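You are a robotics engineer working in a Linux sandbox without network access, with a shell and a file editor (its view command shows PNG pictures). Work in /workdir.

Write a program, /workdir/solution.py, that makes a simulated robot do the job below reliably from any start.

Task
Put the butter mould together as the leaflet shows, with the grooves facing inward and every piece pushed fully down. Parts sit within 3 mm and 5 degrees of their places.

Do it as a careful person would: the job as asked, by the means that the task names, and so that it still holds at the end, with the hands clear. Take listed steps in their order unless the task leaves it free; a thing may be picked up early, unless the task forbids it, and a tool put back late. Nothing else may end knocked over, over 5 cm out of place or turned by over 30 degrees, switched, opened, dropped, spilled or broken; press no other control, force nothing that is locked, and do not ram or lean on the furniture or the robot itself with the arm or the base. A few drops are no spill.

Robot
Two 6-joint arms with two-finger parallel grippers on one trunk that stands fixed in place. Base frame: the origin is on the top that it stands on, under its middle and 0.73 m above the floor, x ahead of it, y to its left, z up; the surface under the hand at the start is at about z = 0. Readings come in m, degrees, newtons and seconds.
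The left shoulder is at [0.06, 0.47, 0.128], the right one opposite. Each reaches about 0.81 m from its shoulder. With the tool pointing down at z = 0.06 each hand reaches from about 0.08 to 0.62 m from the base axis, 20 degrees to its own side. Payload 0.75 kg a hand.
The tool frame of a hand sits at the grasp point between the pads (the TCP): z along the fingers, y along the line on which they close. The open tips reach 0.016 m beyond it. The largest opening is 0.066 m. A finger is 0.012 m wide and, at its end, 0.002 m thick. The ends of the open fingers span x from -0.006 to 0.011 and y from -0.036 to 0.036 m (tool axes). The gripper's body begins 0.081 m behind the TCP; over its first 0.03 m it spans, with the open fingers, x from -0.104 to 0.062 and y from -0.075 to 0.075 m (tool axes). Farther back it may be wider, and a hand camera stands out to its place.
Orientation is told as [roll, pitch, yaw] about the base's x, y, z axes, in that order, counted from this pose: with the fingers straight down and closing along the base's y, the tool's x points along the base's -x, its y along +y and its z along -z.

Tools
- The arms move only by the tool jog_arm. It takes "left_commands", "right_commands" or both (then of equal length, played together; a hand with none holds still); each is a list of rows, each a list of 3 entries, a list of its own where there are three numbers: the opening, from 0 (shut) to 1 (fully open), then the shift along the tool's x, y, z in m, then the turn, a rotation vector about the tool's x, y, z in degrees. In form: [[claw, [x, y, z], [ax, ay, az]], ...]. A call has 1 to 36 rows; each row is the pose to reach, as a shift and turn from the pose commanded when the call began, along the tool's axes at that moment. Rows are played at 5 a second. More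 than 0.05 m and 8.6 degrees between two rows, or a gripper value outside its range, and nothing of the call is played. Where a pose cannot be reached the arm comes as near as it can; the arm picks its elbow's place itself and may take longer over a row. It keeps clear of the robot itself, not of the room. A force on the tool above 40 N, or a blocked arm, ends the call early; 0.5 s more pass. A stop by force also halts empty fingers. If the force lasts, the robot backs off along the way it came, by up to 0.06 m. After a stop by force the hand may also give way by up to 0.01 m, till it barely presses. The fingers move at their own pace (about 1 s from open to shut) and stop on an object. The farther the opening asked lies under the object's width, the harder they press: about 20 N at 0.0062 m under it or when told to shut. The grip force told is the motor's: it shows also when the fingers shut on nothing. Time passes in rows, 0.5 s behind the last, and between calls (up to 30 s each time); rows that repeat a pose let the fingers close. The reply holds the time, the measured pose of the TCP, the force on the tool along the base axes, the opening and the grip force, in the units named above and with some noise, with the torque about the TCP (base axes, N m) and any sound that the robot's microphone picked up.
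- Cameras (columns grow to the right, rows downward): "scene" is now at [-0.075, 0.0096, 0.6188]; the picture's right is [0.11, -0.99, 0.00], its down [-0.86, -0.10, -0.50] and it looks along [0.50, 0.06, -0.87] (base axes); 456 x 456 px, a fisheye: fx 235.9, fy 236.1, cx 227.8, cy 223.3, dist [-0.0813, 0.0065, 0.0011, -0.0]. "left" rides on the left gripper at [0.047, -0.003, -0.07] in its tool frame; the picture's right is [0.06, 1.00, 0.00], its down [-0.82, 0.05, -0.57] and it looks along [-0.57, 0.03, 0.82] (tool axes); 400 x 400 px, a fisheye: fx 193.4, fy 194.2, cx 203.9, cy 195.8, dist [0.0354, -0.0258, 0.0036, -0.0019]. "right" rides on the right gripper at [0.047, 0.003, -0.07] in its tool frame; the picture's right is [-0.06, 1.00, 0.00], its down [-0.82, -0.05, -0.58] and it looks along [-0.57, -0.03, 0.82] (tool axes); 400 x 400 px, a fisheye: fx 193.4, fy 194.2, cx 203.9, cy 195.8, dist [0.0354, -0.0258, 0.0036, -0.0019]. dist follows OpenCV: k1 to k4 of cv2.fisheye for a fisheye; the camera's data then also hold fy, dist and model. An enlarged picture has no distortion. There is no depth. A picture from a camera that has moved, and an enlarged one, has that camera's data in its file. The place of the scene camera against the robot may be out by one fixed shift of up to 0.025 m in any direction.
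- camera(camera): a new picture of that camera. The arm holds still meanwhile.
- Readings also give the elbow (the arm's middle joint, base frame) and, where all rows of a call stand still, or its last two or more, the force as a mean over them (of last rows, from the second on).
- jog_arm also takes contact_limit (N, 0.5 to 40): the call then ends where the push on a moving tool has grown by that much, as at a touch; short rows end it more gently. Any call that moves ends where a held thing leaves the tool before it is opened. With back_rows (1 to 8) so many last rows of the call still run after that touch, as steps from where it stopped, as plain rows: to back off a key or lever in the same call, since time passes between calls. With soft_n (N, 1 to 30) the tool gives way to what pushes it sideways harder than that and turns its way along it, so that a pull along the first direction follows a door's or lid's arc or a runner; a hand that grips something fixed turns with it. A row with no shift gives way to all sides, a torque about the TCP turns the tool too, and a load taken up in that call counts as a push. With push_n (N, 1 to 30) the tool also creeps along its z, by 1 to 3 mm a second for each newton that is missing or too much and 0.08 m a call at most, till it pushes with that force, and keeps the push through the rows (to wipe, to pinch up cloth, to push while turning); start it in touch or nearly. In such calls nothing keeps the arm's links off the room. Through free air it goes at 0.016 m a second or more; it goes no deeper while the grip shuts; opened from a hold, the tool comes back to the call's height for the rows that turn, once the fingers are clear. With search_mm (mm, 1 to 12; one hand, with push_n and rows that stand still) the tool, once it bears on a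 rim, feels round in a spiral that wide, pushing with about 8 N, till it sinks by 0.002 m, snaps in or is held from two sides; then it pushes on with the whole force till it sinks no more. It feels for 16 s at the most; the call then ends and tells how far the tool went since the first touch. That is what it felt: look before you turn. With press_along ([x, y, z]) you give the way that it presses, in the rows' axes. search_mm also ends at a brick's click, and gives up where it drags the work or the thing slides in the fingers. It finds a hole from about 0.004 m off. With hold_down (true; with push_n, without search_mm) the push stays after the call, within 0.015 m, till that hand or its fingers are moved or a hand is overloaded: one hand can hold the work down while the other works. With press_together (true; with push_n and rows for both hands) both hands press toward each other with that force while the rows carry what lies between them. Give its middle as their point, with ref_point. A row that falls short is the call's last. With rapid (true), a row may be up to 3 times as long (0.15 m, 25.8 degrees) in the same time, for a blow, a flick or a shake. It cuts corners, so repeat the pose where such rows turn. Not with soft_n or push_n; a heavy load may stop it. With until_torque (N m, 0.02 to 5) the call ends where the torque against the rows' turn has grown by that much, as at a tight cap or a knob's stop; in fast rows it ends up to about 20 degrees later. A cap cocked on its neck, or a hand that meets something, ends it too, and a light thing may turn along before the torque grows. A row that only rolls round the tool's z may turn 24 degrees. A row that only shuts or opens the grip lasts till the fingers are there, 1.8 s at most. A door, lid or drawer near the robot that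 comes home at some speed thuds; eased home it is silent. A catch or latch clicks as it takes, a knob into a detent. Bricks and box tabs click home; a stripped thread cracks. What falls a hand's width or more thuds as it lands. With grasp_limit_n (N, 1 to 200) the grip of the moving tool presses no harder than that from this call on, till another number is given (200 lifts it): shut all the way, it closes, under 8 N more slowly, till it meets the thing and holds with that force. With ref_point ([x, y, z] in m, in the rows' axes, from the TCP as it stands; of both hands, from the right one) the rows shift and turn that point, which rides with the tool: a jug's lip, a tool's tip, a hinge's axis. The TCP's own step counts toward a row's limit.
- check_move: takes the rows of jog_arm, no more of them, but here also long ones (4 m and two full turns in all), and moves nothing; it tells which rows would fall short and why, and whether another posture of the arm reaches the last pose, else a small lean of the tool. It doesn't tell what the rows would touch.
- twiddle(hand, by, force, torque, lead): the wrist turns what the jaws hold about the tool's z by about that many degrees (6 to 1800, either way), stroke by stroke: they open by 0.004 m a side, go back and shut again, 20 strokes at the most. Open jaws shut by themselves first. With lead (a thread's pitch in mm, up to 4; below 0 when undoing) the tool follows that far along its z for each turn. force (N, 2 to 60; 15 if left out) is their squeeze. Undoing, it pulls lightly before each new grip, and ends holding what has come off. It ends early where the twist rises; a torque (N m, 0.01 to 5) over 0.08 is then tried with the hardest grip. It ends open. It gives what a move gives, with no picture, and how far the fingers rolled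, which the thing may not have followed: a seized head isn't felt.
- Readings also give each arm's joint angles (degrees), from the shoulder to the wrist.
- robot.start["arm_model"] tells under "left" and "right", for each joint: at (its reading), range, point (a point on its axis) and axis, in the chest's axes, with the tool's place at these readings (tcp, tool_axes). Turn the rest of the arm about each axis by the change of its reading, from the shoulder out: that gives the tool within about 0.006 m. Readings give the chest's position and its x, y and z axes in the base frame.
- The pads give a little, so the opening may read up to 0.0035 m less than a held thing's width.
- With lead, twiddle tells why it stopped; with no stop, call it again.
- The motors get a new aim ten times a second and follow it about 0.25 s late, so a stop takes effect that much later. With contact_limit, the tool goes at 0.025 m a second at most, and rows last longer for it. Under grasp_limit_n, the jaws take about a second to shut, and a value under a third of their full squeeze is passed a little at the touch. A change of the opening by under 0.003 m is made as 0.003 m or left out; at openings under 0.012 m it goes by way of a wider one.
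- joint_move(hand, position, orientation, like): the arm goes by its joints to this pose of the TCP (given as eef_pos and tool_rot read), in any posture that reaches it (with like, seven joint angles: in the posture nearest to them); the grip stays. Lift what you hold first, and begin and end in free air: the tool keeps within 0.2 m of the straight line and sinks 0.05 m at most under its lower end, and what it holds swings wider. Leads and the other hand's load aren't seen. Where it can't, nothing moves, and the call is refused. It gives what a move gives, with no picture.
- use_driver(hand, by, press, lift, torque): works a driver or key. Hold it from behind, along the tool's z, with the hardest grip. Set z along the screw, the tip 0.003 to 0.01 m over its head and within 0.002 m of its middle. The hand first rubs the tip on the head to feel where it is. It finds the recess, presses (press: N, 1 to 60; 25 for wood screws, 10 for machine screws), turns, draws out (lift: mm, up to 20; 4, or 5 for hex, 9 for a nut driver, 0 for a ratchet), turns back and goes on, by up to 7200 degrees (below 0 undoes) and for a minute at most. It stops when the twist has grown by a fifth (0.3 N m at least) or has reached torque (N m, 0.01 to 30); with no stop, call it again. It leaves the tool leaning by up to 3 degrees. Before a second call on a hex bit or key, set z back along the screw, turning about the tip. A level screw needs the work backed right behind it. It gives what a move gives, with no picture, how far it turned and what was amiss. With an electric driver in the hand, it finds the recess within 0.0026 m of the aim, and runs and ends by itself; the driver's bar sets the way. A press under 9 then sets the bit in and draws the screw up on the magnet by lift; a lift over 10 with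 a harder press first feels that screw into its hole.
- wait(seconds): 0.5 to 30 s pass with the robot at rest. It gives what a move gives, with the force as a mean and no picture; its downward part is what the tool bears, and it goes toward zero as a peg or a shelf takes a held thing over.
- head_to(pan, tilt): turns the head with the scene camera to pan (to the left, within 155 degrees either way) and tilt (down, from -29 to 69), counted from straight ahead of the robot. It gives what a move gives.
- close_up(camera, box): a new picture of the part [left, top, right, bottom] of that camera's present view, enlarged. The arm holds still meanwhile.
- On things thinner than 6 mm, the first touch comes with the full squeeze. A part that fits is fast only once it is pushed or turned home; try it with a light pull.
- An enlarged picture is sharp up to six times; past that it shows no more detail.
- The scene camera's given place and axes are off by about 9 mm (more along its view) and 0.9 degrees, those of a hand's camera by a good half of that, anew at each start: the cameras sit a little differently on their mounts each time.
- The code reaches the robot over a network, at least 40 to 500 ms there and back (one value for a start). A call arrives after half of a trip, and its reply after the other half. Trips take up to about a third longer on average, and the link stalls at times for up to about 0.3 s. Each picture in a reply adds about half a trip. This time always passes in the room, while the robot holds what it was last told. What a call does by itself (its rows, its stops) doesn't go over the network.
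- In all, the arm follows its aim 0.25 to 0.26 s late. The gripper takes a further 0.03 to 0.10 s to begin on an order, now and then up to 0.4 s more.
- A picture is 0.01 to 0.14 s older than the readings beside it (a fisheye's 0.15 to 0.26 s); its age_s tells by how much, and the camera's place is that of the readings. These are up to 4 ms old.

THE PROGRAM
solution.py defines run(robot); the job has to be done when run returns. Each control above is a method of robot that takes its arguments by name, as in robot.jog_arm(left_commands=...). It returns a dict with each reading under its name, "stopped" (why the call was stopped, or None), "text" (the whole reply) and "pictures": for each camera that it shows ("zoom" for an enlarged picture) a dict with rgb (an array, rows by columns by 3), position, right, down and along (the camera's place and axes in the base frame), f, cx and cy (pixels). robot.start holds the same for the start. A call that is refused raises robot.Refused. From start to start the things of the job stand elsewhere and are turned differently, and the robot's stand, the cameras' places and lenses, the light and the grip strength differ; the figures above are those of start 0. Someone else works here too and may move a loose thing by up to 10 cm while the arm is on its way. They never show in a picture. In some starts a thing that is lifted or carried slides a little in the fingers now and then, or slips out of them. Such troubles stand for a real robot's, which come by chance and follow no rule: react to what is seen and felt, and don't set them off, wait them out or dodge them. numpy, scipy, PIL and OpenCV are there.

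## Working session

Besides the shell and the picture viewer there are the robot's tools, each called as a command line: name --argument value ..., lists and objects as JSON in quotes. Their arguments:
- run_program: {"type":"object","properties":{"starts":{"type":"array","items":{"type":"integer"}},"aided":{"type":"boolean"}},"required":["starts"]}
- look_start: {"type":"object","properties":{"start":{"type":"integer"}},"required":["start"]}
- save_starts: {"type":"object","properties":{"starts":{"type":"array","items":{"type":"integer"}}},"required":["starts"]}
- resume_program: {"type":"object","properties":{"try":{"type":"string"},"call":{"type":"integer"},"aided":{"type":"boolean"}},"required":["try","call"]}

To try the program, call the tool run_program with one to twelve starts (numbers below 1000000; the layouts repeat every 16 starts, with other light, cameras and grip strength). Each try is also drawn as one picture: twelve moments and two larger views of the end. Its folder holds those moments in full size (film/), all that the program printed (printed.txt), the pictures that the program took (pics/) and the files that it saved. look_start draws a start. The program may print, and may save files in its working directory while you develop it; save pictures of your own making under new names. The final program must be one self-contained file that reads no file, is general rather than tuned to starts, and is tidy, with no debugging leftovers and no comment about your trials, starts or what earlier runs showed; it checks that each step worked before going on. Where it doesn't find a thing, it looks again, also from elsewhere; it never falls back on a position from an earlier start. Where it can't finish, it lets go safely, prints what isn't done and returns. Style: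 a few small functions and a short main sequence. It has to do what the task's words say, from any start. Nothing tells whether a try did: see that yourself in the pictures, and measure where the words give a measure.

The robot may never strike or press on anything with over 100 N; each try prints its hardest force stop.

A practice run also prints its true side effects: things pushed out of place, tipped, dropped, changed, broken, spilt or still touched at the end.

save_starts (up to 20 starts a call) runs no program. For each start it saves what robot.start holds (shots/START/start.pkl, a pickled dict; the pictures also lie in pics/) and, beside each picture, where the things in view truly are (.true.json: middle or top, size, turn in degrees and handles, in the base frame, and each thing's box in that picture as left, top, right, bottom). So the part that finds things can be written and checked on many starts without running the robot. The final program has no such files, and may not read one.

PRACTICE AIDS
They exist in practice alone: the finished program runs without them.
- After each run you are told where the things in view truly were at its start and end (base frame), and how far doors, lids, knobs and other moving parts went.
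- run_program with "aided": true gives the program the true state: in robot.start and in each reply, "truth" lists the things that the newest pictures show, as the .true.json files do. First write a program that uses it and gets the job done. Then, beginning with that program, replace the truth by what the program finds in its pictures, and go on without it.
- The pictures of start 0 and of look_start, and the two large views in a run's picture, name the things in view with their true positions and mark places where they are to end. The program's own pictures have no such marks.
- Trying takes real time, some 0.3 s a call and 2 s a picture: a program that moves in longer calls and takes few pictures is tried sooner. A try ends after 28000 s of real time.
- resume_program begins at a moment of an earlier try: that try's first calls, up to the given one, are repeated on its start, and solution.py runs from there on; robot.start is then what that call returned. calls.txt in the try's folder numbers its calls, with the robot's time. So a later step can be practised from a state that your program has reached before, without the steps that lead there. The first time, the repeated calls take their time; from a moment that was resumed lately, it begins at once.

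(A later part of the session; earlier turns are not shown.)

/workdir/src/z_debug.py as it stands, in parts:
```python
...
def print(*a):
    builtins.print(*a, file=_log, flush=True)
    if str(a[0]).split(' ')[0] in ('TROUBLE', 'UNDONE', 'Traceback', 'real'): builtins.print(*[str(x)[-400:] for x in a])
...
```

```bash
cd /workdir; cat src/e_plan.py src/f_task.py src/z_debug.py
```

```text
# ---------------------------------------------------------------- planning

GRIP_DEPTH = {LONG_BOARD: 26 * MM, END_BOARD: 20 * MM, YOKE: 13 * MM, PRESSER: 13 * MM}
GRIP_WIDTH = {LONG_BOARD: 14 * MM, END_BOARD: 10 * MM, YOKE: 18 * MM, PRESSER: 26 * MM}
TABLE_TOP = Frame('table', shape=TABLE)


def grasps(shape):
    """Tool poses, in the part's frame, that pinch it from above; the least tilted come first."""
    return [shift(z=shape.high[2] - GRIP_DEPTH[shape]) @ turn('z', spin * DEG) @ turn('y', tilt * DEG)
            @ FINGERS_DOWN @ shift(*-FINGERTIP)
            for tilt in (0, -10, 10, -20, 20, -30, 30, -40, 40)
            for spin in range(0, 360, 30 if shape is PRESSER else 180)]


def reach_cost(arm, tool, rise):
    """How awkward it is to have the tool at a pose and straight above it."""
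    low, high = (arm.joints(shift(z=z) @ tool) for z in (0, rise))
    if not (within_reach(low) and within_reach(high)) or high[2] < 18 * DEG or abs(high - low).max() > 50 * DEG:
        return np.inf
    return ((np.arccos(np.clip(-tool[2, 2], -1, 1)) / (30 * DEG)) ** 2 + (25 * DEG / high[2]) ** 2
            + max(0, abs(low[5]) / DEG - 155) / 5 + max(0, 25 - abs(low[4]) / DEG) / 5)


def fits(bench, arm, part, tool, rise):
    """Whether the arm can come down to a tool pose without touching anything but the part."""
    others = [t for t in bench.things if t is not part] + bench.fixtures + [TABLE_TOP]
    for z in (0, rise):
        body = arm.body(arm.joints(shift(z=z) @ tool), GRIP_WIDTH[part.shape] + 14 * MM)
        if clearance(body[:3], others) < 10 * MM or clearance(body[3:], others) < 1 * MM:
            return False
    return True


def carries(arms, part, source, targets, holds):
    """Ways (cost, arm, grasp, target) to take a part from a pose to one of the (pose, rise) targets."""
    ways = []
    for arm, grasp in itertools.product(arms, holds):
        first = 0 if source is None else reach_cost(arm, source @ grasp, 0.04)
        if first < np.inf:
            ways += [(first / 2 + reach_cost(arm, pose @ grasp, rise), arm, grasp, (pose, rise))
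                     for pose, rise in targets]
    return sorted((way for way in ways if way[0] < np.inf), key=lambda way: way[0])


def best_carry(bench, part, source, targets, holder=None):
    arms, holds = ([holder], [inv(part.pose) @ holder.hand.pose]) if holder else (bench.arms, grasps(part.shape))
    for way in carries(arms, part, source, targets, holds)[:12]:
        _, arm, grasp, (pose, rise) = way
        if fits(bench, arm, part, pose @ grasp, rise) and (holder or fits(bench, arm, part, source @ grasp, 0.04)):
            return way
    return None


def plan(bench, part, seats, holder=None):
    """The next carry for a part: to one of its seats, or to a free spot from where a seat is in reach."""
    source = None if holder else part.pose
    direct = best_carry(bench, part, source, seats, holder)
    if direct and direct[0] < 4:
        return direct
    others = [t for t in bench.things if t is not part] + bench.fixtures
    spots = [shift(x, y) @ turn('z', yaw * DEG) for x in np.arange(0.1, 0.5, 0.04)
             for y in np.arange(-0.32, 0.33, 0.04) for yaw in range(0, 360, 30)]
    options = [(direct[0] - 2, direct)] if direct else []
    for index in RANDOM.permutation(len(spots)):
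        spot = spots[index]
        if clearance([Frame('spot', spot, shape=part.shape)], others) > 18 * MM:
            first = best_carry(bench, part, source, [(spot, 0.04)], holder)
            second = first and best_carry(bench, part, spot, seats)
            if second:
                options.append((first[0] + second[0], first))
        if len(options) > 12:
            break
    if not options:
        raise Trouble(f'no way to bring the {part.name} to its place')
    return min(options, key=lambda option: option[0])[1]


def path_clearance(bench, arm, path, enough):
    obstacles = bench.things + bench.fixtures + [TABLE_TOP] + bench.other(arm).body()
    least = 0.05
    for a, b in zip(path, path[1:]):
        for q in np.linspace(a, b, 3 + int(norm((b - a) * [5, 5, 3, 2, 2.5, 1.2]) / 0.2)):
            least = min(least, clearance(arm.body(q)[1:] + arm.load(q), obstacles))
            if least < enough:
                return least
    return least


def travel(bench, arm, goal):
    """Takes the arm to joint readings by the lowest way that keeps clear of everything."""
    ends = min(path_clearance(bench, arm, [q, q], -1) for q in (arm.q, goal))
    enough = min(22 * MM, ends - 2 * MM)
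    lift = np.array([0, -1, 0, 0, 1, 0]) * DEG
    routes = [[]] + [[arm.q + k * lift, goal + k * lift] for k in (4, 8, 14, 22)]
    for k in np.repeat([6, 12, 20], 15):
        tuck = RANDOM.uniform([-25, -30, 0, 0, 0, -50], [25, 0, 35, 0, 0, 50]) * DEG
        tuck[4] = -tuck[1] - tuck[2]
        routes.append([arm.q + k * lift, (arm.q + goal) / 2 + k * lift + tuck, goal + k * lift])
    for route in routes:
        if all(map(within_reach, route)) and path_clearance(bench, arm, [arm.q, *route, goal], enough) >= enough:
            for q in route + [goal]:
                arm.swing(q)
            return
    raise Trouble(f'no free way for the {arm.name} arm')


def parked(arm):
    return arm.joints(shift(0.3, np.sign(arm.shoulder[1]) * 0.5, 0.24) @ FINGERS_DOWN)


def park(bench, arm):
    if abs(arm.q - parked(arm)).max() > 6 * DEG:
        travel(bench, arm, parked(arm))


def viewpoint(arm, point, bearing, elevation, distance, above=20 * DEG):
    """Joint readings that put a point in the hand's picture, by an angle beyond its fingertips."""
    tool = turn('z', bearing) @ turn('y', elevation - 55 * DEG - above) @ FINGERS_DOWN
    ray = np.array([np.cos(bearing) * np.cos(elevation), np.sin(bearing) * np.cos(elevation), -np.sin(elevation)])
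    tool[:3, 3] = point - distance * ray - apply(tool, arm.camera.local[:3, 3])
    return arm.joints(tool)


def watch(bench, arm, worker, tool, load):
    """Brings an arm to where it sees best a load that the other arm holds with its tool at this pose."""
    busy = worker.body(worker.joints(tool))
    obstacles = bench.things + bench.fixtures + [TABLE_TOP, load] + busy
    middle, options = apply(load.pose, load.shape.middle), []
    for bearing, elevation, distance in itertools.product(range(0, 360, 15), (22, 32, 42), (0.23, 0.3, 0.38)):
        q = viewpoint(arm, middle, bearing * DEG, elevation * DEG, distance)
        if within_reach(q) and q[2] > 20 * DEG and abs(q[4]) > 12 * DEG and abs(q[3]) < 80 * DEG:
            eye = (arm.tool_at(q) @ arm.camera.local)[:3, 3]
            slant = abs(np.sin(bearing * DEG - np.arctan2(load.pose[1, 0], load.pose[0, 0])))
            options.append(((0.5 + min(slant, 0.8)) * np.cos(elevation * DEG) / distance ** 0.7, q, eye))
    points = apply(load.pose, load.shape.outline)
    rated = []
    for merit, q, eye in options:
        hidden = np.any([t.shape.hides(apply(inv(t.pose), eye), apply(inv(t.pose), points), 0)
                         for t in bench.things + bench.fixtures[:1] + busy], 0)
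        rated.append((merit * (1 - hidden.mean()) ** 2, q))
    for _, q in sorted(rated, key=lambda r: -r[0]):
        if clearance(arm.body(q), obstacles) > 28 * MM:
            try:
                travel(bench, arm, q)
                return True
            except Trouble as trouble:
                print(trouble)
    return False


# ---------------------------------------------------------------- the job

SEAT = {LONG_BOARD: (0, 34.5, 20), END_BOARD: (60, 0, 28), YOKE: (81, 0, 46), PRESSER: (0, 0, 68)}
INSERTION = {LONG_BOARD: 14 * MM, END_BOARD: 52 * MM, YOKE: 34 * MM, PRESSER: 12 * MM}


def seats(shape):
    """Poses in the base's frame where a part of this shape belongs."""
    return [turn('z', side) @ shift(*MM * np.array(SEAT[shape])) @ turn('z', flip)
            for side in (0, np.pi) for flip in ((-np.pi / 2, np.pi / 2) if shape in (END_BOARD, YOKE) else (0,))]


def adapted(bench, shape, seat):
    """A seat in the room, moved as far as the boards that take the part are seen to stand off their own seats."""
    if shape is LONG_BOARD:
        return bench.base.pose @ seat
    a, b = (apply(t.local @ inv(t.home), seat[:3, 3] + t.home[:3, 3] * [0, 1, 0]) for t in bench.long_boards)
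    middle, yaw = (a + b) / 2, -np.arctan((b - a)[0] / (b - a)[1])
    if shape is PRESSER:
        middle[0], yaw = np.mean([t.local[0, 3] for t in bench.end_boards]), 0
    return bench.base.pose @ nudged(seat, np.r_[middle - seat[:3, 3], 0, 0, yaw])


def misfit(part, pose):
    """How far the corners of a part's foot are from those of a pose, along that pose's axes."""
    corners = np.array([(x, y, 0) for x in (part.shape.low[0], part.shape.high[0])
                        for y in (part.shape.low[1], part.shape.high[1])])
    return abs(apply(inv(pose) @ part.pose, corners) - corners).max(0)


def calibrate(bench, arm):
    """Shows a hand its own fingers over the base, and the base itself."""
    middle = bench.base.pose[:3, 3] + [0, 0, 0.03]
    bearing = np.arctan2(*(middle - arm.shoulder)[1::-1])
    arm.open_to(30 * MM)
    for swerve in (0, 20, -20, 40, -40):
        travel(bench, arm, viewpoint(arm, middle, bearing + swerve * DEG, 45 * DEG, 0.22, above=0))
        bench.read(bench.robot.wait(seconds=1))
        if bench.calibrate(arm):
            arm.open_to(FULL_OPENING)
            bench.look([arm], bench.base)
            return park(bench, arm)
    raise Trouble(f'the {arm.name} camera does not show the fingers')


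def get_ready(bench):
    for arm in bench.arms:
        arm.swing(parked(arm))
    bench.robot.head_to(pan=0, tilt=60)
    bench.robot.wait(seconds=0.5)
    bench.scene.local = camera_pose(bench.robot.camera(camera='scene')['pictures']['scene'])
    bench.survey()
    for arm in bench.arms:
        calibrate(bench, arm)
    offset = -np.mean([arm.bias[6:] for arm in bench.arms], 0) * [1, 1, 0]
    for frame in [bench.scene] + [t for t in bench.everything if not t.parent]:
        frame.local = shift(*offset) @ frame.local
    for arm in bench.arms:
        arm.bias[6:] += offset


def upward(height):
    return np.array([0, 0, height, 0, 0, 0])


def pick(bench, arm, part, grasp):
    width, depth = GRIP_WIDTH[part.shape], GRIP_DEPTH[part.shape]
    arm.open_to(width + 22 * MM)
    travel(bench, arm, arm.joints(shift(z=depth + 45 * MM) @ part.pose @ grasp))
    for attempt in range(4):
        bench.look([arm], part)
        above = shift(z=depth + 8 * MM) @ part.pose @ grasp
        print('  pick', step_between(above, arm.hand.pose) / spread(1, 1))
        if norm(step_between(above, arm.hand.pose) / spread(2.5, 1.5)) < 1:
            break
        arm.arrive(above, lambda: norm(step_between(above, arm.hand.pose) / spread(1.8, 1.2)))
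    else:
        raise Trouble(f'cannot get over the {part.name}')
    arm.glide(upward((part.pose @ grasp - arm.hand.pose)[2, 3]), speed=0.06)
    if (arm.hand.pose - part.pose @ grasp)[2, 3] > 6 * MM:
        raise Trouble(f'the fingers do not get round the {part.name}')
    for _ in range(3):
        miss = step_between(arm.hand.pose, part.pose @ grasp)
        if abs(miss[:3] @ arm.hand.pose[:3, 1]) > 0.8 * MM:
            arm.glide(miss * [0.8, 0.8, 0, 0, 0, 0])
    arm.open_to(0)
    print('  closed', arm.opening, arm.reply[arm.name + '_grip_force'], step_between(part.pose @ grasp, arm.hand.pose) / spread(1, 1))
    if abs(arm.opening - width) > 4.5 * MM:
        raise Trouble(f'missed the {part.name}')
    arm.grip.local = shift(*FINGERTIP)
    part.put(part.pose, arm.grip)
    arm.held = part
    arm.relax()
    arm.glide(upward(0.04), speed=0.06)
    seen = Fit({arm.grip: GRIP_DOUBT}).solve([bench.view(arm.camera, [part])], [part], bench.solids(), (1, 2))
    print('  lifted', support(seen), step_between(inv(grasp), inv(arm.hand.pose) @ part.pose) / spread(1, 1))


def let_go(arm, pose, parent=None):
    """Leaves the held part at a pose and lifts the hand off it."""
    part = arm.held
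    part.put(pose, parent)
    arm.held = None
    arm.relax()
    arm.open_to(arm.opening + 14 * MM)
    arm.glide(upward(GRIP_DEPTH[part.shape] + 20 * MM), speed=0.08)


def tool_for(arm, pose):
    """The tool pose that gives the held part this pose."""
    return pose @ inv(arm.held.pose) @ arm.hand.pose


def push_down(arm, seat):
    """Lowers the held part step by step till the arm presses on it."""
    aim, unsupported = (arm.held.pose - seat)[2, 3], arm.support
    for _ in range(12):
        drop = np.clip(aim + 6 * MM, 4 * MM, 12 * MM)
        arm.glide(upward(-drop), speed=0.02)
        aim -= drop
        short = (arm.held.pose - seat)[2, 3] - aim
        print('  down', step_between(np.eye(4), inv(seat) @ arm.held.pose) / spread(1, 1), round(arm.support - unsupported, 1))
        if short > 15 * MM or short > 4 * MM and arm.support - unsupported > 7:
            return


def insert(bench, arm, seat):
    part, watcher = arm.held, bench.other(arm)
    above = shift(z=INSERTION[part.shape] + 4 * MM)
    hover = above @ bench.base.pose @ seat
    travel(bench, arm, arm.joints(tool_for(arm, shift(z=18 * MM) @ hover)))
    arms = [arm, watcher] if watch(bench, watcher, arm, tool_for(arm, hover), Frame('load', hover, shape=part.shape)) else [arm]
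    for attempt in range(10):
        bench.look(arms, bench.base)
        goal = adapted(bench, part.shape, seat)
        print('  hover', step_between(np.eye(4), inv(above @ goal) @ part.pose) / spread(1, 1), 'goal', step_between(np.eye(4), inv(bench.base.pose @ seat) @ goal) / spread(1, 1))

        def badness():
            return (misfit(part, above @ goal) / [0.55 * MM, 0.55 * MM, 2.5 * MM]).max()
        far = badness() > 6
        if badness() > 1.2:
            arm.arrive(tool_for(arm, above @ goal), badness)
        if far:
            continue
        push_down(arm, goal)
        bench.look(arms, bench.base)
        off = step_between(np.eye(4), inv(bench.base.pose @ seat) @ part.pose)
        print('  seat', off / spread(1, 1))
        if off[2] < 2.5 * MM and norm(off[:2]) < 4 * MM:
            let_go(arm, bench.base.pose @ seat, bench.base)
            bench.look(arms, part, loose=part)
            print('  released', step_between(np.eye(4), inv(seat) @ part.local) / spread(1, 1))
            return
        arm.relax()
        arm.glide(upward((above @ goal - part.pose)[2, 3] + 8 * MM))
    raise Trouble(f'the {part.name} does not go in')


def set_down(bench, arm, spot):
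    part = arm.held
    travel(bench, arm, arm.joints(tool_for(arm, shift(z=0.03) @ spot)))
    hover = shift(z=10 * MM) @ spot
    arm.arrive(tool_for(arm, hover), lambda: (misfit(part, hover) / [4 * MM, 4 * MM, 3 * MM]).max())
    push_down(arm, spot)
    let_go(arm, nudged(part.pose, step_between(part.pose, spot) * [0, 0, 1, 1, 1, 0]))


def undone(bench):
    parts = bench.long_boards + bench.end_boards + bench.yokes + [bench.presser]
    return [p for p in parts if p.parent is not bench.base or p in bench.lost]


def advance(bench):
    """Looks the table over and takes the next part one step toward its place."""
    holder = next((arm for arm in bench.arms if arm.held), None)
    for arm in bench.arms:
        if arm is not holder:
            park(bench, arm)
    bench.survey()
    if not undone(bench):
        return
    part = holder.held if holder else undone(bench)[0]
    if {part, bench.base} & bench.lost:
        raise Trouble(f'cannot find {[t.name for t in bench.lost]}')
    rise = INSERTION[part.shape] + 22 * MM
    taken = [p.local for p in bench.things if p.parent is bench.base and p.shape is part.shape]
    base = bench.base.pose
    free = [(base @ seat, rise) for seat in seats(part.shape)
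            if all(norm((seat - other)[:2, 3]) > 0.02 for other in taken)]
    cost, arm, grasp, (pose, _) = plan(bench, part, free, holder)
    print('PLAN', part.name, arm.name, round(cost, 2), 'tilt', round(np.arccos(-grasp[2, 2]) / DEG), pose[:3, 3])
    if not holder:
        pick(bench, arm, part, grasp)
    if pose[2, 3] > 0.01:
        insert(bench, arm, next(seat for seat in seats(part.shape) if np.allclose(base @ seat, pose)))
    else:
        set_down(bench, arm, pose)


def back_off(bench):
    """After trouble: notes what has left the fingers and lifts the hands clear."""
    bench.read(bench.robot.wait(seconds=1))
    for arm in bench.arms:
        if arm.held and arm.opening < GRIP_WIDTH[arm.held.shape] - 4.5 * MM:
            arm.held.put(arm.held.pose)
            bench.lost.add(arm.held)
            arm.held = None
        if clearance(arm.body() + arm.load(arm.q), bench.things + [TABLE_TOP]) < 25 * MM:
            if not arm.held and arm.claw == 0:
                arm.open_to(arm.opening + 14 * MM)
            arm.relax()
            arm.glide(upward(0.05))


def assemble(bench):
    troubles = 0
    while troubles < 4:
        try:
            done = not undone(bench)
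            advance(bench)
            if done and not undone(bench):
                return
        except Trouble as trouble:
            print('TROUBLE', trouble)
            troubles += 1
            back_off(bench)


def run(robot):
    bench = Bench(robot)
    get_ready(bench)
    assemble(bench)
    print('UNDONE', [p.name for p in undone(bench)])


# ================================================================ development wrapper
import pickle, time, traceback, builtins, copy
from PIL import Image
np.set_printoptions(precision=2, suppress=True, linewidth=170)
RESUME = None
_log = open('debug.txt', 'w'); _short = []
def print(*a):
    builtins.print(*a, file=_log, flush=True)
    if str(a[0]).split(' ')[0] in ('TROUBLE', 'UNDONE', 'Traceback', 'real'): builtins.print(*[str(x)[-400:] for x in a])
class Rec:
    def __init__(self, robot, first=0):
        self.robot = robot; self.log = [('start', {}, robot.start, 0)] + [None] * first; self.start = robot.start; self.Refused = robot.Refused
    def __getattr__(self, name):
        def call(**kw):
            t = time.time()
            try: r = getattr(self.robot, name)(**kw)
            except self.Refused as e:
                self.log.append((name, kw, {'refused': str(e)}, 0)); raise
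            self.log.append((name, kw, r, time.time() - t))
            if r.get('stopped'): print('  [stopped]', len(self.log) - 1, r['stopped'])
            return r
        return call
def frames_of(b): return b.everything + [b.scene] + [f for a in b.arms for f in (a.hand, a.grip, a.camera)]
def snapshot(b):
    F = frames_of(b); ix = lambda f: None if f is None else F.index(f)
    plain = lambda o: {k: v for k, v in vars(o).items() if isinstance(v, (np.ndarray, float, int, bool)) or (k == 'aim')}
    return copy.deepcopy(dict(frames=[(f.local, f.home, ix(f.parent)) for f in F], lost=[ix(t) for t in b.lost], bench=plain(b),
                              arms=[(plain(a), ix(a.held)) for a in b.arms]))
def restore(b, s):
    F = frames_of(b); s = copy.deepcopy(s); get = lambda i: None if i is None else F[i]
    for f, (l, h, p) in zip(F, s['frames']): f.local, f.home, f.parent = l, h, get(p)
    b.lost = {F[i] for i in s['lost']}; vars(b).update(s['bench'])
    for a, (d, h) in zip(b.arms, s['arms']): vars(a).update(d); a.held = get(h)
def overlay(view, seen, size=500):
    scale = size / view.size[0]
    im = cv2.resize((255 * (np.clip(view.image, 0, 255) / 255) ** 0.75).astype(np.uint8), None, fx=scale, fy=scale, interpolation=cv2.INTER_CUBIC)
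    for s in seen:
        if s.view is not view: continue
        _, _, off, noise = s.errors(3)
        for q, o, n in zip(s.now()[1], off, noise):
            cv2.circle(im, tuple(np.round(((q + .5) * scale - .5) * 16).astype(int)), 12, (0, 255, 0) if abs(o) < 2 * n else (255, 0, 255), -1, cv2.LINE_AA, 4)
    return im
def describe(seen):
    views = list(dict.fromkeys(s.view for s in seen))
    return ' | '.join(v.camera.name + ' ' + ' '.join('%s %d/%.2f' % (s.thing.name[0], len(s.local), support([s])) for s in seen if s.view is v) for v in views)
SNAPS = {}
_look, _run, _survey, _solve, _advance, _overview = Bench.look, run, Bench.survey, Fit.solve, advance, Bench.overview
_now = {}
def solve(self, *args):
    seen = _solve(self, *args)
    _now['fit'] = self, self.poses()
    return seen
def report(n):
    if 'fit' in _now:
        self, poses = _now.pop('fit'); seen = self.seen; kept = self.poses(); self.restore(poses)
        views = list(dict.fromkeys(s.view for s in seen))
        if views: Image.fromarray(np.hstack([overlay(v, seen) for v in views])).save(f'look_{n:03d}.jpg', quality=85)
        m = abs(self.moved()).reshape(-1, 6).max(1)
        print(f'    look {n}:', describe(seen), ' moved', ' '.join('%s %.1f' % (f.name, x) for f, x in zip(self.frames, m) if x > 2))
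        self.restore(kept)
def look(self, arms, target, loose=None):
    n = len(self.robot.log) - 1; F = frames_of(self)
    SNAPS['look', n] = (snapshot(self), [self.arms.index(a) for a in arms], F.index(target), loose is not None)
    try: return _look(self, arms, target, loose)
    finally: report(n)
def overview(self):
    _now['view'] = _overview(self); return _now['view']
def survey(self):
    n = len(self.robot.log) - 1; SNAPS['survey', n] = snapshot(self); before = {t: t.pose for t in self.everything}
    _survey(self); v = _now['view']; seen = sightings([v], self.things, self.solids())
    Image.fromarray(overlay(v, seen, 1300)).save(f'survey_{n:03d}.jpg', quality=85)
    print(f'    survey {n}:', describe(seen), 'lost', [t.name for t in self.lost],
          [(t.name, step_between(before[t], t.pose) / spread(1, 1)) for t in self.things if (not t.parent) and 2.5 * MM < norm((before[t] - t.pose)[:3, 3]) and n > 12])
def advance(bench):
    n = len(bench.robot.log) - 1; SNAPS['advance', n] = snapshot(bench); print('advance', n); return _advance(bench)
Bench.look, Bench.survey, Fit.solve, Bench.overview = look, survey, solve, overview
def run(robot):
    rb = Rec(robot, RESUME[1] if RESUME else 0); t = time.time(); c = time.process_time()
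    try:
        if RESUME:
            rb.start = pickle.load(open(f'/workdir/runs/{RESUME[0]}/log.pkl', 'rb'))[0][2]; rb.log[0] = ('start', {}, rb.start, 0)
            bench = Bench(rb); restore(bench, pickle.load(open(f'/workdir/runs/{RESUME[0]}/snaps.pkl', 'rb'))['advance', RESUME[1]])
            assemble(bench); print('UNDONE', [p.name for p in undone(bench)])
        else:
            _run(rb)
    except Exception:
        print('Traceback', traceback.format_exc())
    finally:
        print('real %.0f s, cpu %.0f s, calls %d' % (time.time() - t, time.process_time() - c, len(rb.log)))
        pickle.dump(rb.log, open('log.pkl', 'wb')); pickle.dump(SNAPS, open('snaps.pkl', 'wb'))
```

```bash
cd /workdir; ls runs | tail -30; ls dev; cat dev/sum.py dev/replay.py dev/smoke.py dev/build.sh dev/exp.sh dev/ed.py; python dev/sum.py 020 | cut -c1-220 | head -120
```

```text
015_start1
015_start10
015_start11
015_start12
016_start1
016_start10
017_start1
017_start10
017_start11
017_start12
018_start1
018_start10
018_start11
018_start12
019_start16
019_start18
019_start19
019_start20
019_start21
019_start22
019_start23
019_start24
020_start16
020_start18
020_start19
020_start20
020_start21
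020_start22
020_start23
020_start24
a3.pkl
a3.py
a3b.py
a4.py
a5.py
build.sh
ed.py
exp.sh
exp1.py
exp10.py
exp11.py
exp2.py
exp3.py
exp4.py
exp5.py
exp6.py
exp7.py
exp8.py
exp9.py
exp_common.py
geo.py
k1.py
k1_1.pkl
k1_11.pkl
k2.py
k3.py
lib.py
m1.pkl
m1.py
m2.pkl
m2.py
m3.pkl
m3.py
m4.py
replay.py
s1.py
s2.py
s3.py
s4.py
smoke.py
sum.py
t1.py
t10.py
t11.py
t12.py
t2.py
t3.py
t4.py
t5.py
t6.py
t6b.py
t7.py
t8.py
t9.py
tl.py
u1.py
u10.py
u2.py
u3.py
u4.py
u5.py
u6.py
u7.py
u8.py
u9.py
import sys,glob,re
for d in sorted(glob.glob('/workdir/runs/%s_start*'%sys.argv[1]),key=lambda d:int(d.split('start')[1])):
    out=[]
    for l in open(d+'/debug.txt'):
        t=l.strip()
        if t.startswith('PLAN'):
            w=t.split(); i=w.index('tilt'); out.append('\n  '+w[1][0].upper()+w[i-2][0]+w[i+1]+('(relay)' if float(re.findall(r'[-\d.]+',t)[-1])<.01 else ''))
        elif t.startswith('TROUBLE'): out.append('!'+t[8:70]+'!')
        elif t.startswith('pick'): out.append('p')
        elif t.startswith('hover'): out.append('h')
        elif t.startswith('seat'): out.append('s(%s)'%' '.join('%.1f'%float(x) for x in re.findall(r'-?\d+\.\d*',t)[:3]))
        elif t.startswith('released'): out.append('R(%s)'%' '.join('%.1f'%float(x) for x in re.findall(r'-?\d+\.\d*',t)[:3]))
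        elif t.startswith('lifted'): out.append('L%.0f'%max(abs(float(x)) for x in re.findall(r'-?\d+\.\d*',t)[1:]))
        elif t.startswith(('UNDONE','Traceback','real','[stopped')): out.append('\n  '+t[:100])
    print(d.split('/')[-1],' '.join(out))
from lib import *
import copy, time
_dbg=open('/workdir/src/z_debug.py').read()
exec(_dbg[_dbg.index('def frames_of'):_dbg.index('def overlay')]); exec(_dbg[_dbg.index('def describe'):_dbg.index('SNAPS = {}')])
class Player:
    Refused=RuntimeError
    def __init__(s,log,n): s.start=log[0][2]; s.log=log; s.n=n
    def __getattr__(s,name):
        def call(**kw):
            s.n+=1; assert s.log[s.n][0]==name,(s.log[s.n][0],name); return s.log[s.n][2]
        return call
def snaps(run): return pickle.load(open(f'/workdir/runs/{run}/snaps.pkl','rb'))
def bench_at(log,snap,n):
    b=Bench(Player(log,n)); restore(b,snap); return b
"""runs solution.py against a logged try as far as the calls agree"""
import sys,os,pickle,runpy
os.makedirs('/tmp/smoke',exist_ok=True); os.chdir('/tmp/smoke')
log=pickle.load(open(f'/workdir/runs/{sys.argv[1]}/log.pkl','rb'))
class Done(BaseException): pass
class Player:
    Refused=KeyError
    start=log[0][2]; n=0
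    def __getattr__(s,name):
        def call(**kw):
            for k in range(s.n+1,min(len(log),s.n+12,int(sys.argv[2]))):
                if log[k][0]==name and log[k][1].get('camera')==kw.get('camera'): s.n=k; return log[k][2]
            raise Done(s.n)
        return call
try: runpy.run_path('/workdir/solution.py')['run'](Player())
except Done as d: print('replayed to',d)
#!/bin/bash
cd /workdir/src
if [ "$1" = final ]; then cat [a-y]_*.py > ../solution.py; else cat [a-z]_*.py > ../solution.py; fi
python -m py_compile ../solution.py && wc -l ../solution.py
#!/bin/bash
cd /workdir
cat src/[a-y]_*.py $1 src/z_debug.py > solution.py
python -m py_compile solution.py && wc -l solution.py
def sub(f, a, b, n=1):
    f = '/workdir/src/' + f; s = open(f).read(); assert s.count(a) == n, (f, a, s.count(a)); open(f, 'w').write(s.replace(a, b))
def between(f, a, b, new):
    f = '/workdir/src/' + f; s = open(f).read(); i = s.index(a); j = s.index(b, i) if b else len(s); open(f, 'w').write(s[:i] + new + s[j:])
020_start16 
  Ll0 p p L2 h h s(-1.9 -0.6 4.4) h h s(-0.7 0.3 0.2) R(-0.7 -0.0 0.1) 
  Ll0 p p L1 h h s(2.1 0.7 4.4) h h s(0.5 0.3 0.5) R(0.5 0.5 0.4) 
  El0 p p L2 h h s(1.3 -0.5 0.5) R(1.2 -1.1 0.4) 
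  El0 p p L1 h h s(1.6 0.0 0.8) R(0.5 -0.4 -0.1) 
  Yr10 p p p p !cannot get over the yoke! 
  Yr10 p p p p !cannot get over the yoke! 
  Yr10 p p p L2 h h s(-0.4 -0.7 -0.8) R(0.1 -0.4 -1.0) 
  Yl10 p p p L4 h h s(1.9 0.3 -0.5) R(0.5 0.7 -1.2) 
  Pr10 p p L3 h h s(1.0 0.1 0.5) R(0.7 0.2 0.3) 
  UNDONE [] 
  real 703 s, cpu 103 s, calls 602
020_start18 
  Ll30 p p p L3 !no free way for the left arm! 
  Ll30 !no free way for the left arm! 
  Ll30 !no free way for the left arm! 
  Ll30 !no free way for the left arm! 
  UNDONE ['long board', 'long board', 'end board', 'end board', 'yoke', 'yoke', 'presser'] 
  real 107 s, cpu 17 s, calls 78
020_start19 
  Ll0 p p L2 h h s(0.2 0.2 0.1) R(0.2 0.6 0.3) 
  Ll0 p p L2 h h s(0.6 0.7 0.1) R(0.5 -0.4 -0.2) 
  El0 p p L2 h h s(1.6 0.2 0.1) R(-1.1 -0.2 0.1) 
  El10 p p L2 h h s(0.5 -0.1 0.4) R(1.1 0.3 0.1) 
  Yl10 p p p L2 h h s(-0.3 0.5 -0.7) R(-0.6 0.3 -1.1) 
  Yl10 p p p p L2 h h s(0.9 0.3 -0.4) R(1.2 0.1 -0.2) 
  Pr20 p p L1 h h s(-0.7 -0.1 1.0) R(-0.8 0.0 0.7) 
  UNDONE [] 
  real 583 s, cpu 91 s, calls 469
020_start20 
  Ll10 p p L2 h h s(-0.6 0.4 -0.3) R(-0.7 0.2 -0.4) 
  Ll10 p p L3 h h s(3.2 -0.5 4.2) h s(-0.3 -0.2 -0.1) R(-0.3 -0.6 -0.1) 
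  El0 p p L9 h h h s(-0.1 0.2 0.1) R(-0.2 -0.3 0.3) 
  Er20 p p L2 h h s(-3.2 -1.7 52.5) h h s(-4.6 -2.2 52.7) h h s(-0.2 0.8 0.9) R(-0.6 -0.4 -0.3) 
  Yr0 p p L2 h h s(-0.1 -1.2 -0.8) R(0.4 -1.4 -1.1) 
  Yr10 p p L2 h h s(0.7 1.0 1.5) R(-0.4 2.3 -1.0) 
  Pr0 p p L1 h s(0.5 -0.4 1.1) R(-0.7 0.5 0.8) 
  UNDONE [] 
  real 648 s, cpu 104 s, calls 527
020_start21 
  Ll0 p p L3 h h s(-3.6 0.8 3.7) h s(-0.1 0.5 -0.3) R(0.0 0.6 -0.0) 
  Ll10 p p L2 h h s(-0.7 -1.4 4.0) h s(0.6 -0.3 0.2) R(0.6 0.1 0.2) 
  El0 p p L2 h h s(-0.6 0.4 0.9) R(-1.0 0.4 0.4) 
  El0(relay) p p L2 
  Er0 p p p p !cannot get over the end board! 
  Er0 p p L1 h h s(-0.2 -1.5 0.1) R(0.3 -0.7 -0.1) 
  Yr0 p p p p L1 h h s(-0.8 -0.9 -0.6) R(-0.6 -0.9 -0.7) 
  Yr0 p p p L2 h s(-0.0 -0.5 -0.4) R(0.1 2.3 -1.1) 
  Pr0 p p L3 h h s(1.0 0.8 1.0) R(0.8 0.9 1.0) 
  UNDONE [] 
  real 664 s, cpu 102 s, calls 544
020_start22 
  Ll10 p p L2 h h s(-0.7 1.2 0.1) R(-0.5 0.3 0.2) 
  Ll10 p p 
  [stopped] 104 stopped in row 5 (left hand): the held thing left the tool; the commanded pose is now  !left arm stopped: stopped in row 5 (left hand): the held thing! !cannot find ['long board']! !cannot find ['long boa
  UNDONE ['long board', 'end board', 'end board', 'yoke', 'yoke', 'presser'] 
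  real 157 s, cpu 24 s, calls 128
020_start23 
  Ll0 p p p L1 h h s(-3.0 -0.8 4.2) h s(-0.2 0.2 0.3) R(-0.2 0.4 0.1) 
  Ll10 p p L2 h h s(1.9 -0.2 3.3) h s(3.1 0.5 3.3) h s(2.6 -0.1 3.2) h h s(2.3 1.2 3.2) h s(2.8 1.1 3.2) h h s(1.4 -0.3 3.2) h s(2.3 -0.3 3.2) !the long board does not go in! 
  Ll1 h h s(2.6 -0.2 3.4) h s(-0.0 -0.4 -0.7) R(-0.5 -0.3 -0.4) 
  El0 p p L2 h h s(-0.6 -0.9 -0.1) R(-0.8 0.5 0.4) 
  El20 p p L1 h h s(-0.7 0.3 0.5) R(-0.5 0.9 0.3) 
  Yl0 p p L3 h h s(0.7 0.1 -0.6) R(0.6 -0.1 -0.7) 
  Yr20 p p L4 !right arm refused to move: it found no way there; nothing move! 
  Yr19 !right arm refused to move: it found no way there; nothing move! 
  Yr19 !right arm refused to move: it found no way there; nothing move! 
  UNDONE ['end board', 'yoke', 'presser'] 
  real 710 s, cpu 101 s, calls 552
020_start24 
  Ll10 p p L2 h h s(-0.2 0.7 0.4) R(-0.4 -0.0 0.3) 
  Ll10 p p L3 h h s(2.6 0.7 3.9) h s(2.9 0.7 3.8) h s(0.1 0.6 -0.1) R(0.2 1.0 -0.2) 
  El0 p p p L2 h h s(-0.2 0.3 3.6) h s(0.9 0.2 0.4) R(-0.8 -0.1 0.2) 
  El0(relay) p p L7 
  Er0 p p L1 h h s(0.6 1.0 -0.3) R(0.5 -0.2 -0.4) 
  Yr0 p p L2 h h s(-0.0 1.5 -1.0) R(-0.5 1.2 -1.0) 
  Yr20 p p L2 h h s(-1.3 0.2 -0.8) R(-0.9 0.8 -0.9) 
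  Pr0 p p L2 h h s(0.3 0.3 0.6) R(0.4 -0.1 0.4) 
  UNDONE [] 
  real 696 s, cpu 106 s, calls 537
```

```bash
cd /workdir; ls runs/020_start22 | head -40; ls runs/020_start22/film; cat runs/020_start22/printed.txt | tail -20; cat dev/lib.py dev/tl.py
```

```text
calls.txt
debug.txt
film
film.png
log.pkl
look_016.jpg
look_025.jpg
look_038.jpg
look_043.jpg
look_057.jpg
look_065.jpg
look_071.jpg
look_078.jpg
look_092.jpg
look_097.jpg
pics
printed.txt
snaps.pkl
solution.py
survey_005.jpg
survey_030.jpg
survey_084.jpg
survey_106.jpg
survey_113.jpg
survey_120.jpg
00_0s.png
01_7s.png
02_21s.png
03_32s.png
04_44s.png
05_57s.png
06_73s.png
07_85s.png
08_99s.png
09_113s.png
10_126s.png
11_139s.png
TROUBLE left arm stopped: stopped in row 5 (left hand): the held thing left the tool; the commanded pose is now the measured one
TROUBLE cannot find ['long board']
TROUBLE cannot find ['long board']
TROUBLE cannot find ['long board']
UNDONE ['long board', 'end board', 'end board', 'yoke', 'yoke', 'presser']
real 157 s, cpu 24 s, calls 128
import glob,sys
sys.path.insert(0,'/workdir/dev')
from tl import *
for _f in sorted(glob.glob('/workdir/src/[a-y]_*.py')): exec(compile(open(_f).read(),_f,'exec'))
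np.set_printoptions(precision=3,suppress=True,linewidth=170)
def survey_log(s): return load(f"{'011' if s<8 else '012'}_start{s}")
def overlay(view,seen,scale=2):
    im=(255*(np.clip(view.image,0,255)/255)**0.75).astype(np.uint8)
    im=cv2.resize(im,None,fx=scale,fy=scale,interpolation=cv2.INTER_CUBIC)
    for s in seen:
        if s.view is not view: continue
        _,_,off,noise=s.errors(3)
        for q,o,n in zip(s.now()[1],off,noise):
            cv2.circle(im,tuple(np.round(((q+.5)*scale-.5)*16).astype(int)),12,(0,255,0) if abs(o)<2*n else (255,0,255),-1,cv2.LINE_AA,4)
    return im
def campose(p):
    T=np.eye(4); u,s,vt=np.linalg.svd(np.c_[p['right'],p['down'],p['along']]); T[:3,:3]=u@vt; T[:3,3]=p['position']; return T
def mkview(cam,p): return View(cam,p['rgb'],p['f'],(p['cx'],p['cy']))
def readpose(r,h):
    T=shift(*r[h+'_eef_pos']); T[:3,:3]=Rotation.from_euler('xyz',r[h+'_tool_rot'],degrees=True).as_matrix()@np.diag([-1.,1,-1]); return T
def tpose(t): return shift(*t['centre'][:2],t['foot_top_z'][0])@turn('z',t['yaw']*DEG)
import json
class Fake:
    def __init__(s,log): s.start=log[0][2]
def truth_bench(s,log):
    b=Bench(Fake(log)); T={}
    for c in ('scene','left','right'):
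        for t in json.load(open(f'/workdir/shots/{s%16}/pics/000_{c}.true.json'))['things']: T[t['name'],tuple(t['centre'])]=t
    get=lambda n:[t for (k,_),t in T.items() if k==n]
    b.base.put(tpose(get('mould base')[0])); b.rack.put(tpose(get('draining rack')[0])); b.presser.put(tpose(get('butter presser')[0]))
    for y,t in zip(b.yokes,get('mould yoke')): y.put(tpose(t)@turn('z',np.pi/2))
    b.lost={b.leaflet}; return b
import pickle, numpy as np, cv2
from PIL import Image
def load(run): return pickle.load(open(f'/workdir/runs/{run}/log.pkl', 'rb'))
def pics(log, kind=None):
    out = []
    for i, (n, kw, r, t) in enumerate(log):
        for c, p in r.get('pictures', {}).items():
            if kind is None or c == kind: out.append((i, kw.get('camera', c), p))
    return out
def sheet(ims, cols, path, size=None, labels=None):
    size = size or max(im.shape[0] for im in ims)
    ims = [cv2.resize(im, (size, size), interpolation=cv2.INTER_CUBIC if im.shape[0] < size else cv2.INTER_AREA) for im in ims]
    if labels:
        for im, l in zip(ims, labels): cv2.putText(im, str(l), (4, 14), 0, 0.45, (255, 255, 0), 1, cv2.LINE_AA)
    while len(ims) % cols: ims.append(np.zeros_like(ims[0]))
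    Image.fromarray(np.vstack([np.hstack(ims[i:i+cols]) for i in range(0, len(ims), cols)])).save(path)
def plot(panels, path, w=560, h=330, cols=3):
    """panels: list of (title, [ (x,y), ... ])"""
    ims=[]; col=[(0,0,220),(220,0,0),(0,150,0),(200,120,0),(150,0,150),(0,150,150)]
    for title,cur in panels:
        im=np.full((h,w,3),255,np.uint8); X=np.concatenate([c[0] for c in cur]); Y=np.concatenate([c[1] for c in cur])
        x0,x1,y0,y1=X.min(),X.max()+1e-9,Y.min(),Y.max()+1e-9
        for k,(x,y) in enumerate(cur):
            P=np.c_[45+(np.array(x)-x0)/(x1-x0)*(w-55),h-20-(np.array(y)-y0)/(y1-y0)*(h-45)].round().astype(np.int32)
            cv2.polylines(im,[P],False,col[k%6],1,cv2.LINE_AA)
            for p in P: cv2.circle(im,tuple(map(int,p)),2,col[k%6],-1)
        for s,p in [(title,(50,14)),(f'{y1:.2f}',(0,28)),(f'{y0:.2f}',(0,h-20)),(f'{x0:.2f}',(45,h-4)),(f'{x1:.2f}',(w-50,h-4))]: cv2.putText(im,s,p,0,0.45,(0,0,0),1,cv2.LINE_AA)
        ims.append(im)
    while len(ims)%cols: ims.append(np.full((h,w,3),255,np.uint8))
    Image.fromarray(np.vstack([np.hstack(ims[i:i+cols]) for i in range(0,len(ims),cols)])).save(path)
```

View /workdir/start0/pics/000_scene.png

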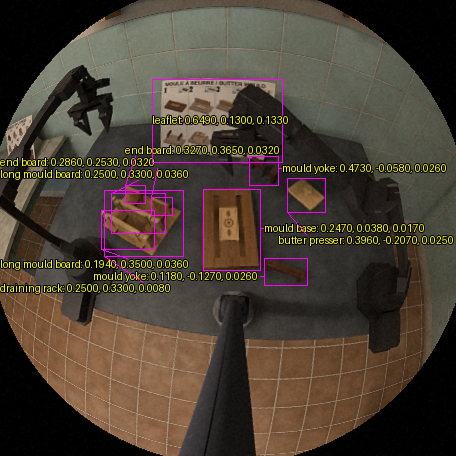

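```bash
cd /workdir; python - <<'E'
import glob,re
import numpy as np
f=lambda t:[float(x) for x in re.findall(r'-?\d+\.\d*',t)]
for d in sorted(glob.glob('runs/020_*')+glob.glob('runs/018_*')):
    kind=None; L=[l.strip() for l in open(d+'/debug.txt')]
    for i,t in enumerate(L):
        if t.startswith('PLAN'): kind=t.split()[1]
        if t.startswith('seat') and kind=='long':
            j=i
            while not L[j].startswith('hover'): j-=1
            arr=[f(x) for x in L[j:i] if x.startswith('arrive')]
            dn=[f(x) for x in L[j:i] if x.startswith('down')]
            h=f(L[j])
            s=f(t)
            print(d[5:].ljust(12),'hov %5.1f %5.1f p%5.1f y%5.1f'%(h[0],h[1],h[4],h[5]),'n%d'%len(arr),' | '.join('%5.1f %5.1f %5.1f'%tuple(x[:3]) for x in dn[:2]),'=> %5.1f %5.1f %5.1f p%5.1f y%5.1f'%(s[0],s[1],s[2],s[4],s[5]),'OK' if s[2]<2.5 else '')
E
```

```text
018_start10  hov   2.5  -2.6 p -0.1 y  0.3 n4  -1.2   0.3   7.6 |  -1.5  -0.9   3.9 =>  -2.9  -0.5   4.1 p  2.1 y  0.2 
018_start10  hov   0.2   0.6 p  0.0 y  0.1 n5  -0.1   0.5   6.5 |  -0.2  -0.4   0.2 =>   0.2  -0.5  -0.3 p -0.1 y -0.2 OK
018_start10  hov   1.5  -2.4 p -0.4 y  0.3 n4   0.5   0.1   9.1 |   1.0  -0.3  -0.3 =>   0.4   0.6   0.1 p  0.2 y  0.3 OK
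018_start11  hov  -0.2   0.5 p -0.3 y -0.2 n1  -0.4  -0.3   5.6 |  -0.3  -0.1  -1.0 =>  -0.2   0.1  -0.3 p -0.4 y -0.0 OK
018_start11  hov   0.9   0.2 p -0.0 y -0.1 n2   0.3   0.1   8.2 |   0.2   0.1   0.2 =>   0.5   0.5   0.5 p  0.3 y -0.1 OK
018_start12  hov  -1.4  -0.3 p  0.3 y -0.3 n2  -0.5  -0.5   7.1 |  -0.4  -0.7   3.9 =>  -2.5  -0.3   4.9 p  2.0 y  0.1 
018_start12  hov   0.7   0.4 p  0.3 y  0.0 n3  -0.8   0.3   7.6 |  -0.8  -0.3   0.3 =>  -2.1  -1.3   0.4 p -0.1 y  0.1 OK
018_start12  hov   0.0  -0.2 p -0.2 y -0.0 n0   0.5   0.6   7.3 |   0.5   0.2   0.1 =>   0.0   0.3   0.7 p  0.3 y -0.0 OK
020_start16  hov  -0.5   0.0 p  0.3 y -0.1 n0  -0.9  -0.5   7.1 |  -0.8  -1.1   4.2 =>  -1.9  -0.6   4.4 p  2.2 y -0.0 
020_start16  hov  -0.5   0.4 p -0.1 y  0.1 n0  -0.6   0.1   5.4 |  -0.5  -0.3  -0.1 =>  -0.7   0.3   0.2 p  0.0 y -0.1 OK
020_start16  hov   0.9   0.2 p -0.3 y  0.1 n3   1.2   0.1   7.3 |   0.9   1.5   3.9 =>   2.1   0.7   4.4 p -2.2 y -0.1 
020_start16  hov   0.2   0.3 p -0.1 y  0.0 n0   0.3   0.4   8.6 |   0.5   0.4   0.5 =>   0.5   0.3   0.5 p  0.1 y  0.2 OK
020_start19  hov  -0.5   0.7 p -0.0 y  0.2 n2   0.2   0.6   5.5 |   0.1   0.2  -0.0 =>   0.2   0.2   0.1 p -0.0 y  0.3 OK
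020_start19  hov   0.8  -0.2 p -0.1 y  0.3 n3   0.2  -0.6   7.6 |   0.5  -0.1   0.6 =>   0.6   0.7   0.1 p  0.0 y  0.2 OK
020_start20  hov  -0.1   2.5 p  0.2 y -0.2 n3   0.8   0.7   8.5 |  -1.9   0.5   2.1 =>  -0.6   0.4  -0.3 p  0.2 y -0.2 OK
020_start20  hov  -0.3  -1.9 p  0.3 y -0.0 n3   0.8  -0.4   7.8 |   1.9  -0.2   3.5 =>   3.2  -0.5   4.2 p -2.3 y -0.2 
020_start20  hov   1.7  -1.6 p -1.6 y -0.5 n5   1.2   0.1  20.4 =>  -0.3  -0.2  -0.1 p  0.0 y  0.0 OK
020_start21  hov  -0.8   0.2 p -0.0 y -0.1 n3  -1.0   0.3   9.1 |  -2.9   0.5   3.8 =>  -3.6   0.8   3.7 p  2.6 y  0.0 
020_start21  hov  -2.6   1.5 p  1.7 y -0.1 n2   0.2   1.3   6.6 |   0.0   1.3   0.1 =>  -0.1   0.5  -0.3 p  0.2 y -0.1 OK
020_start21  hov  -0.5   0.0 p  0.1 y -0.0 n0  -0.3  -0.5   7.8 |   1.0  -0.5   4.3 =>  -0.7  -1.4   4.0 p  2.2 y -0.1 
020_start21  hov   0.4   0.4 p  1.0 y -0.2 n2   0.1  -0.5   6.7 |   0.7  -0.8   0.7 =>   0.6  -0.3   0.2 p -0.1 y -0.1 OK
020_start22  hov  -0.1   0.5 p -0.2 y  0.1 n0  -0.4   0.4   6.6 |  -0.3   0.0   0.1 =>  -0.7   1.2   0.1 p  0.3 y -0.3 OK
020_start23  hov  -1.1   1.3 p  0.2 y  0.1 n1  -1.1  -0.2   7.7 |  -1.3  -0.5   4.3 =>  -3.0  -0.8   4.2 p  2.4 y  0.4 
020_start23  hov  -2.4  -0.3 p  1.8 y  0.3 n1  -0.4  -0.1   7.1 |  -0.2  -0.2   0.3 =>  -0.2   0.2   0.3 p -0.1 y  0.2 OK
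020_start23  hov  -0.1  -0.7 p -0.1 y  0.2 n4   0.4   0.1   8.0 |   0.5   0.4   3.4 =>   1.9  -0.2   3.3 p -2.0 y  0.1 
020_start23  hov   1.3  -0.4 p -1.6 y -0.2 n2   1.0   0.0   7.4 |   1.8   0.4   3.6 =>   3.1   0.5   3.3 p -2.1 y -0.3 
020_start23  hov   2.7   0.1 p -1.4 y -0.5 n1   0.7   0.3   6.7 |   1.4   0.7   3.2 =>   2.6  -0.1   3.2 p -2.0 y -0.2 
020_start23  hov  -0.2  -0.1 p  0.1 y -0.1 n0   0.6   0.3   6.1 |   1.2   0.4   2.9 =>   2.3   1.2   3.2 p -2.0 y -0.1 
020_start23  hov   2.3   0.8 p -1.6 y -0.3 n1   0.9   0.5   7.6 |   1.1   0.5   3.2 =>   2.8   1.1   3.2 p -2.0 y -0.2 
020_start23  hov  -0.2  -1.2 p  0.2 y -0.1 n2   0.6   0.3   6.3 |   0.3   0.7   3.4 =>   1.4  -0.3   3.2 p -2.0 y  0.0 
020_start23  hov   1.1   0.2 p -1.4 y -0.0 n1   0.4  -0.3   7.5 |   1.2   0.2   3.7 =>   2.3  -0.3   3.2 p -2.0 y -0.0 
020_start23  hov   0.4  -0.8 p -0.1 y  0.0 n1   0.9   0.2   6.1 |   1.4   0.4   3.4 =>   2.6  -0.2   3.4 p -2.0 y -0.1 
020_start23  hov   2.8   0.6 p -1.7 y -0.4 n1  -0.1  -0.2   6.7 |  -0.2   0.3  -0.4 =>  -0.0  -0.4  -0.7 p  0.3 y  0.2 OK
020_start24  hov   0.3  -0.1 p -0.1 y -0.2 n0  -0.1  -0.1   6.8 |  -0.2  -0.7  -0.1 =>  -0.2   0.7   0.4 p  0.3 y -0.6 OK
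020_start24  hov   0.6  -0.5 p -0.0 y  0.2 n1   1.3  -0.1   6.9 |   1.5   0.4   4.0 =>   2.6   0.7   3.9 p -2.2 y -0.3 
020_start24  hov   1.6   0.1 p -1.5 y -0.2 n2   0.6  -0.3   7.5 |   1.4   0.5   3.7 =>   2.9   0.7   3.8 p -2.2 y -0.3 
020_start24  hov   2.0   0.9 p -1.6 y -0.3 n1  -0.1  -0.3   6.5 |   0.5  -0.0   0.1 =>   0.1   0.6  -0.1 p  0.0 y -0.2 OK
```

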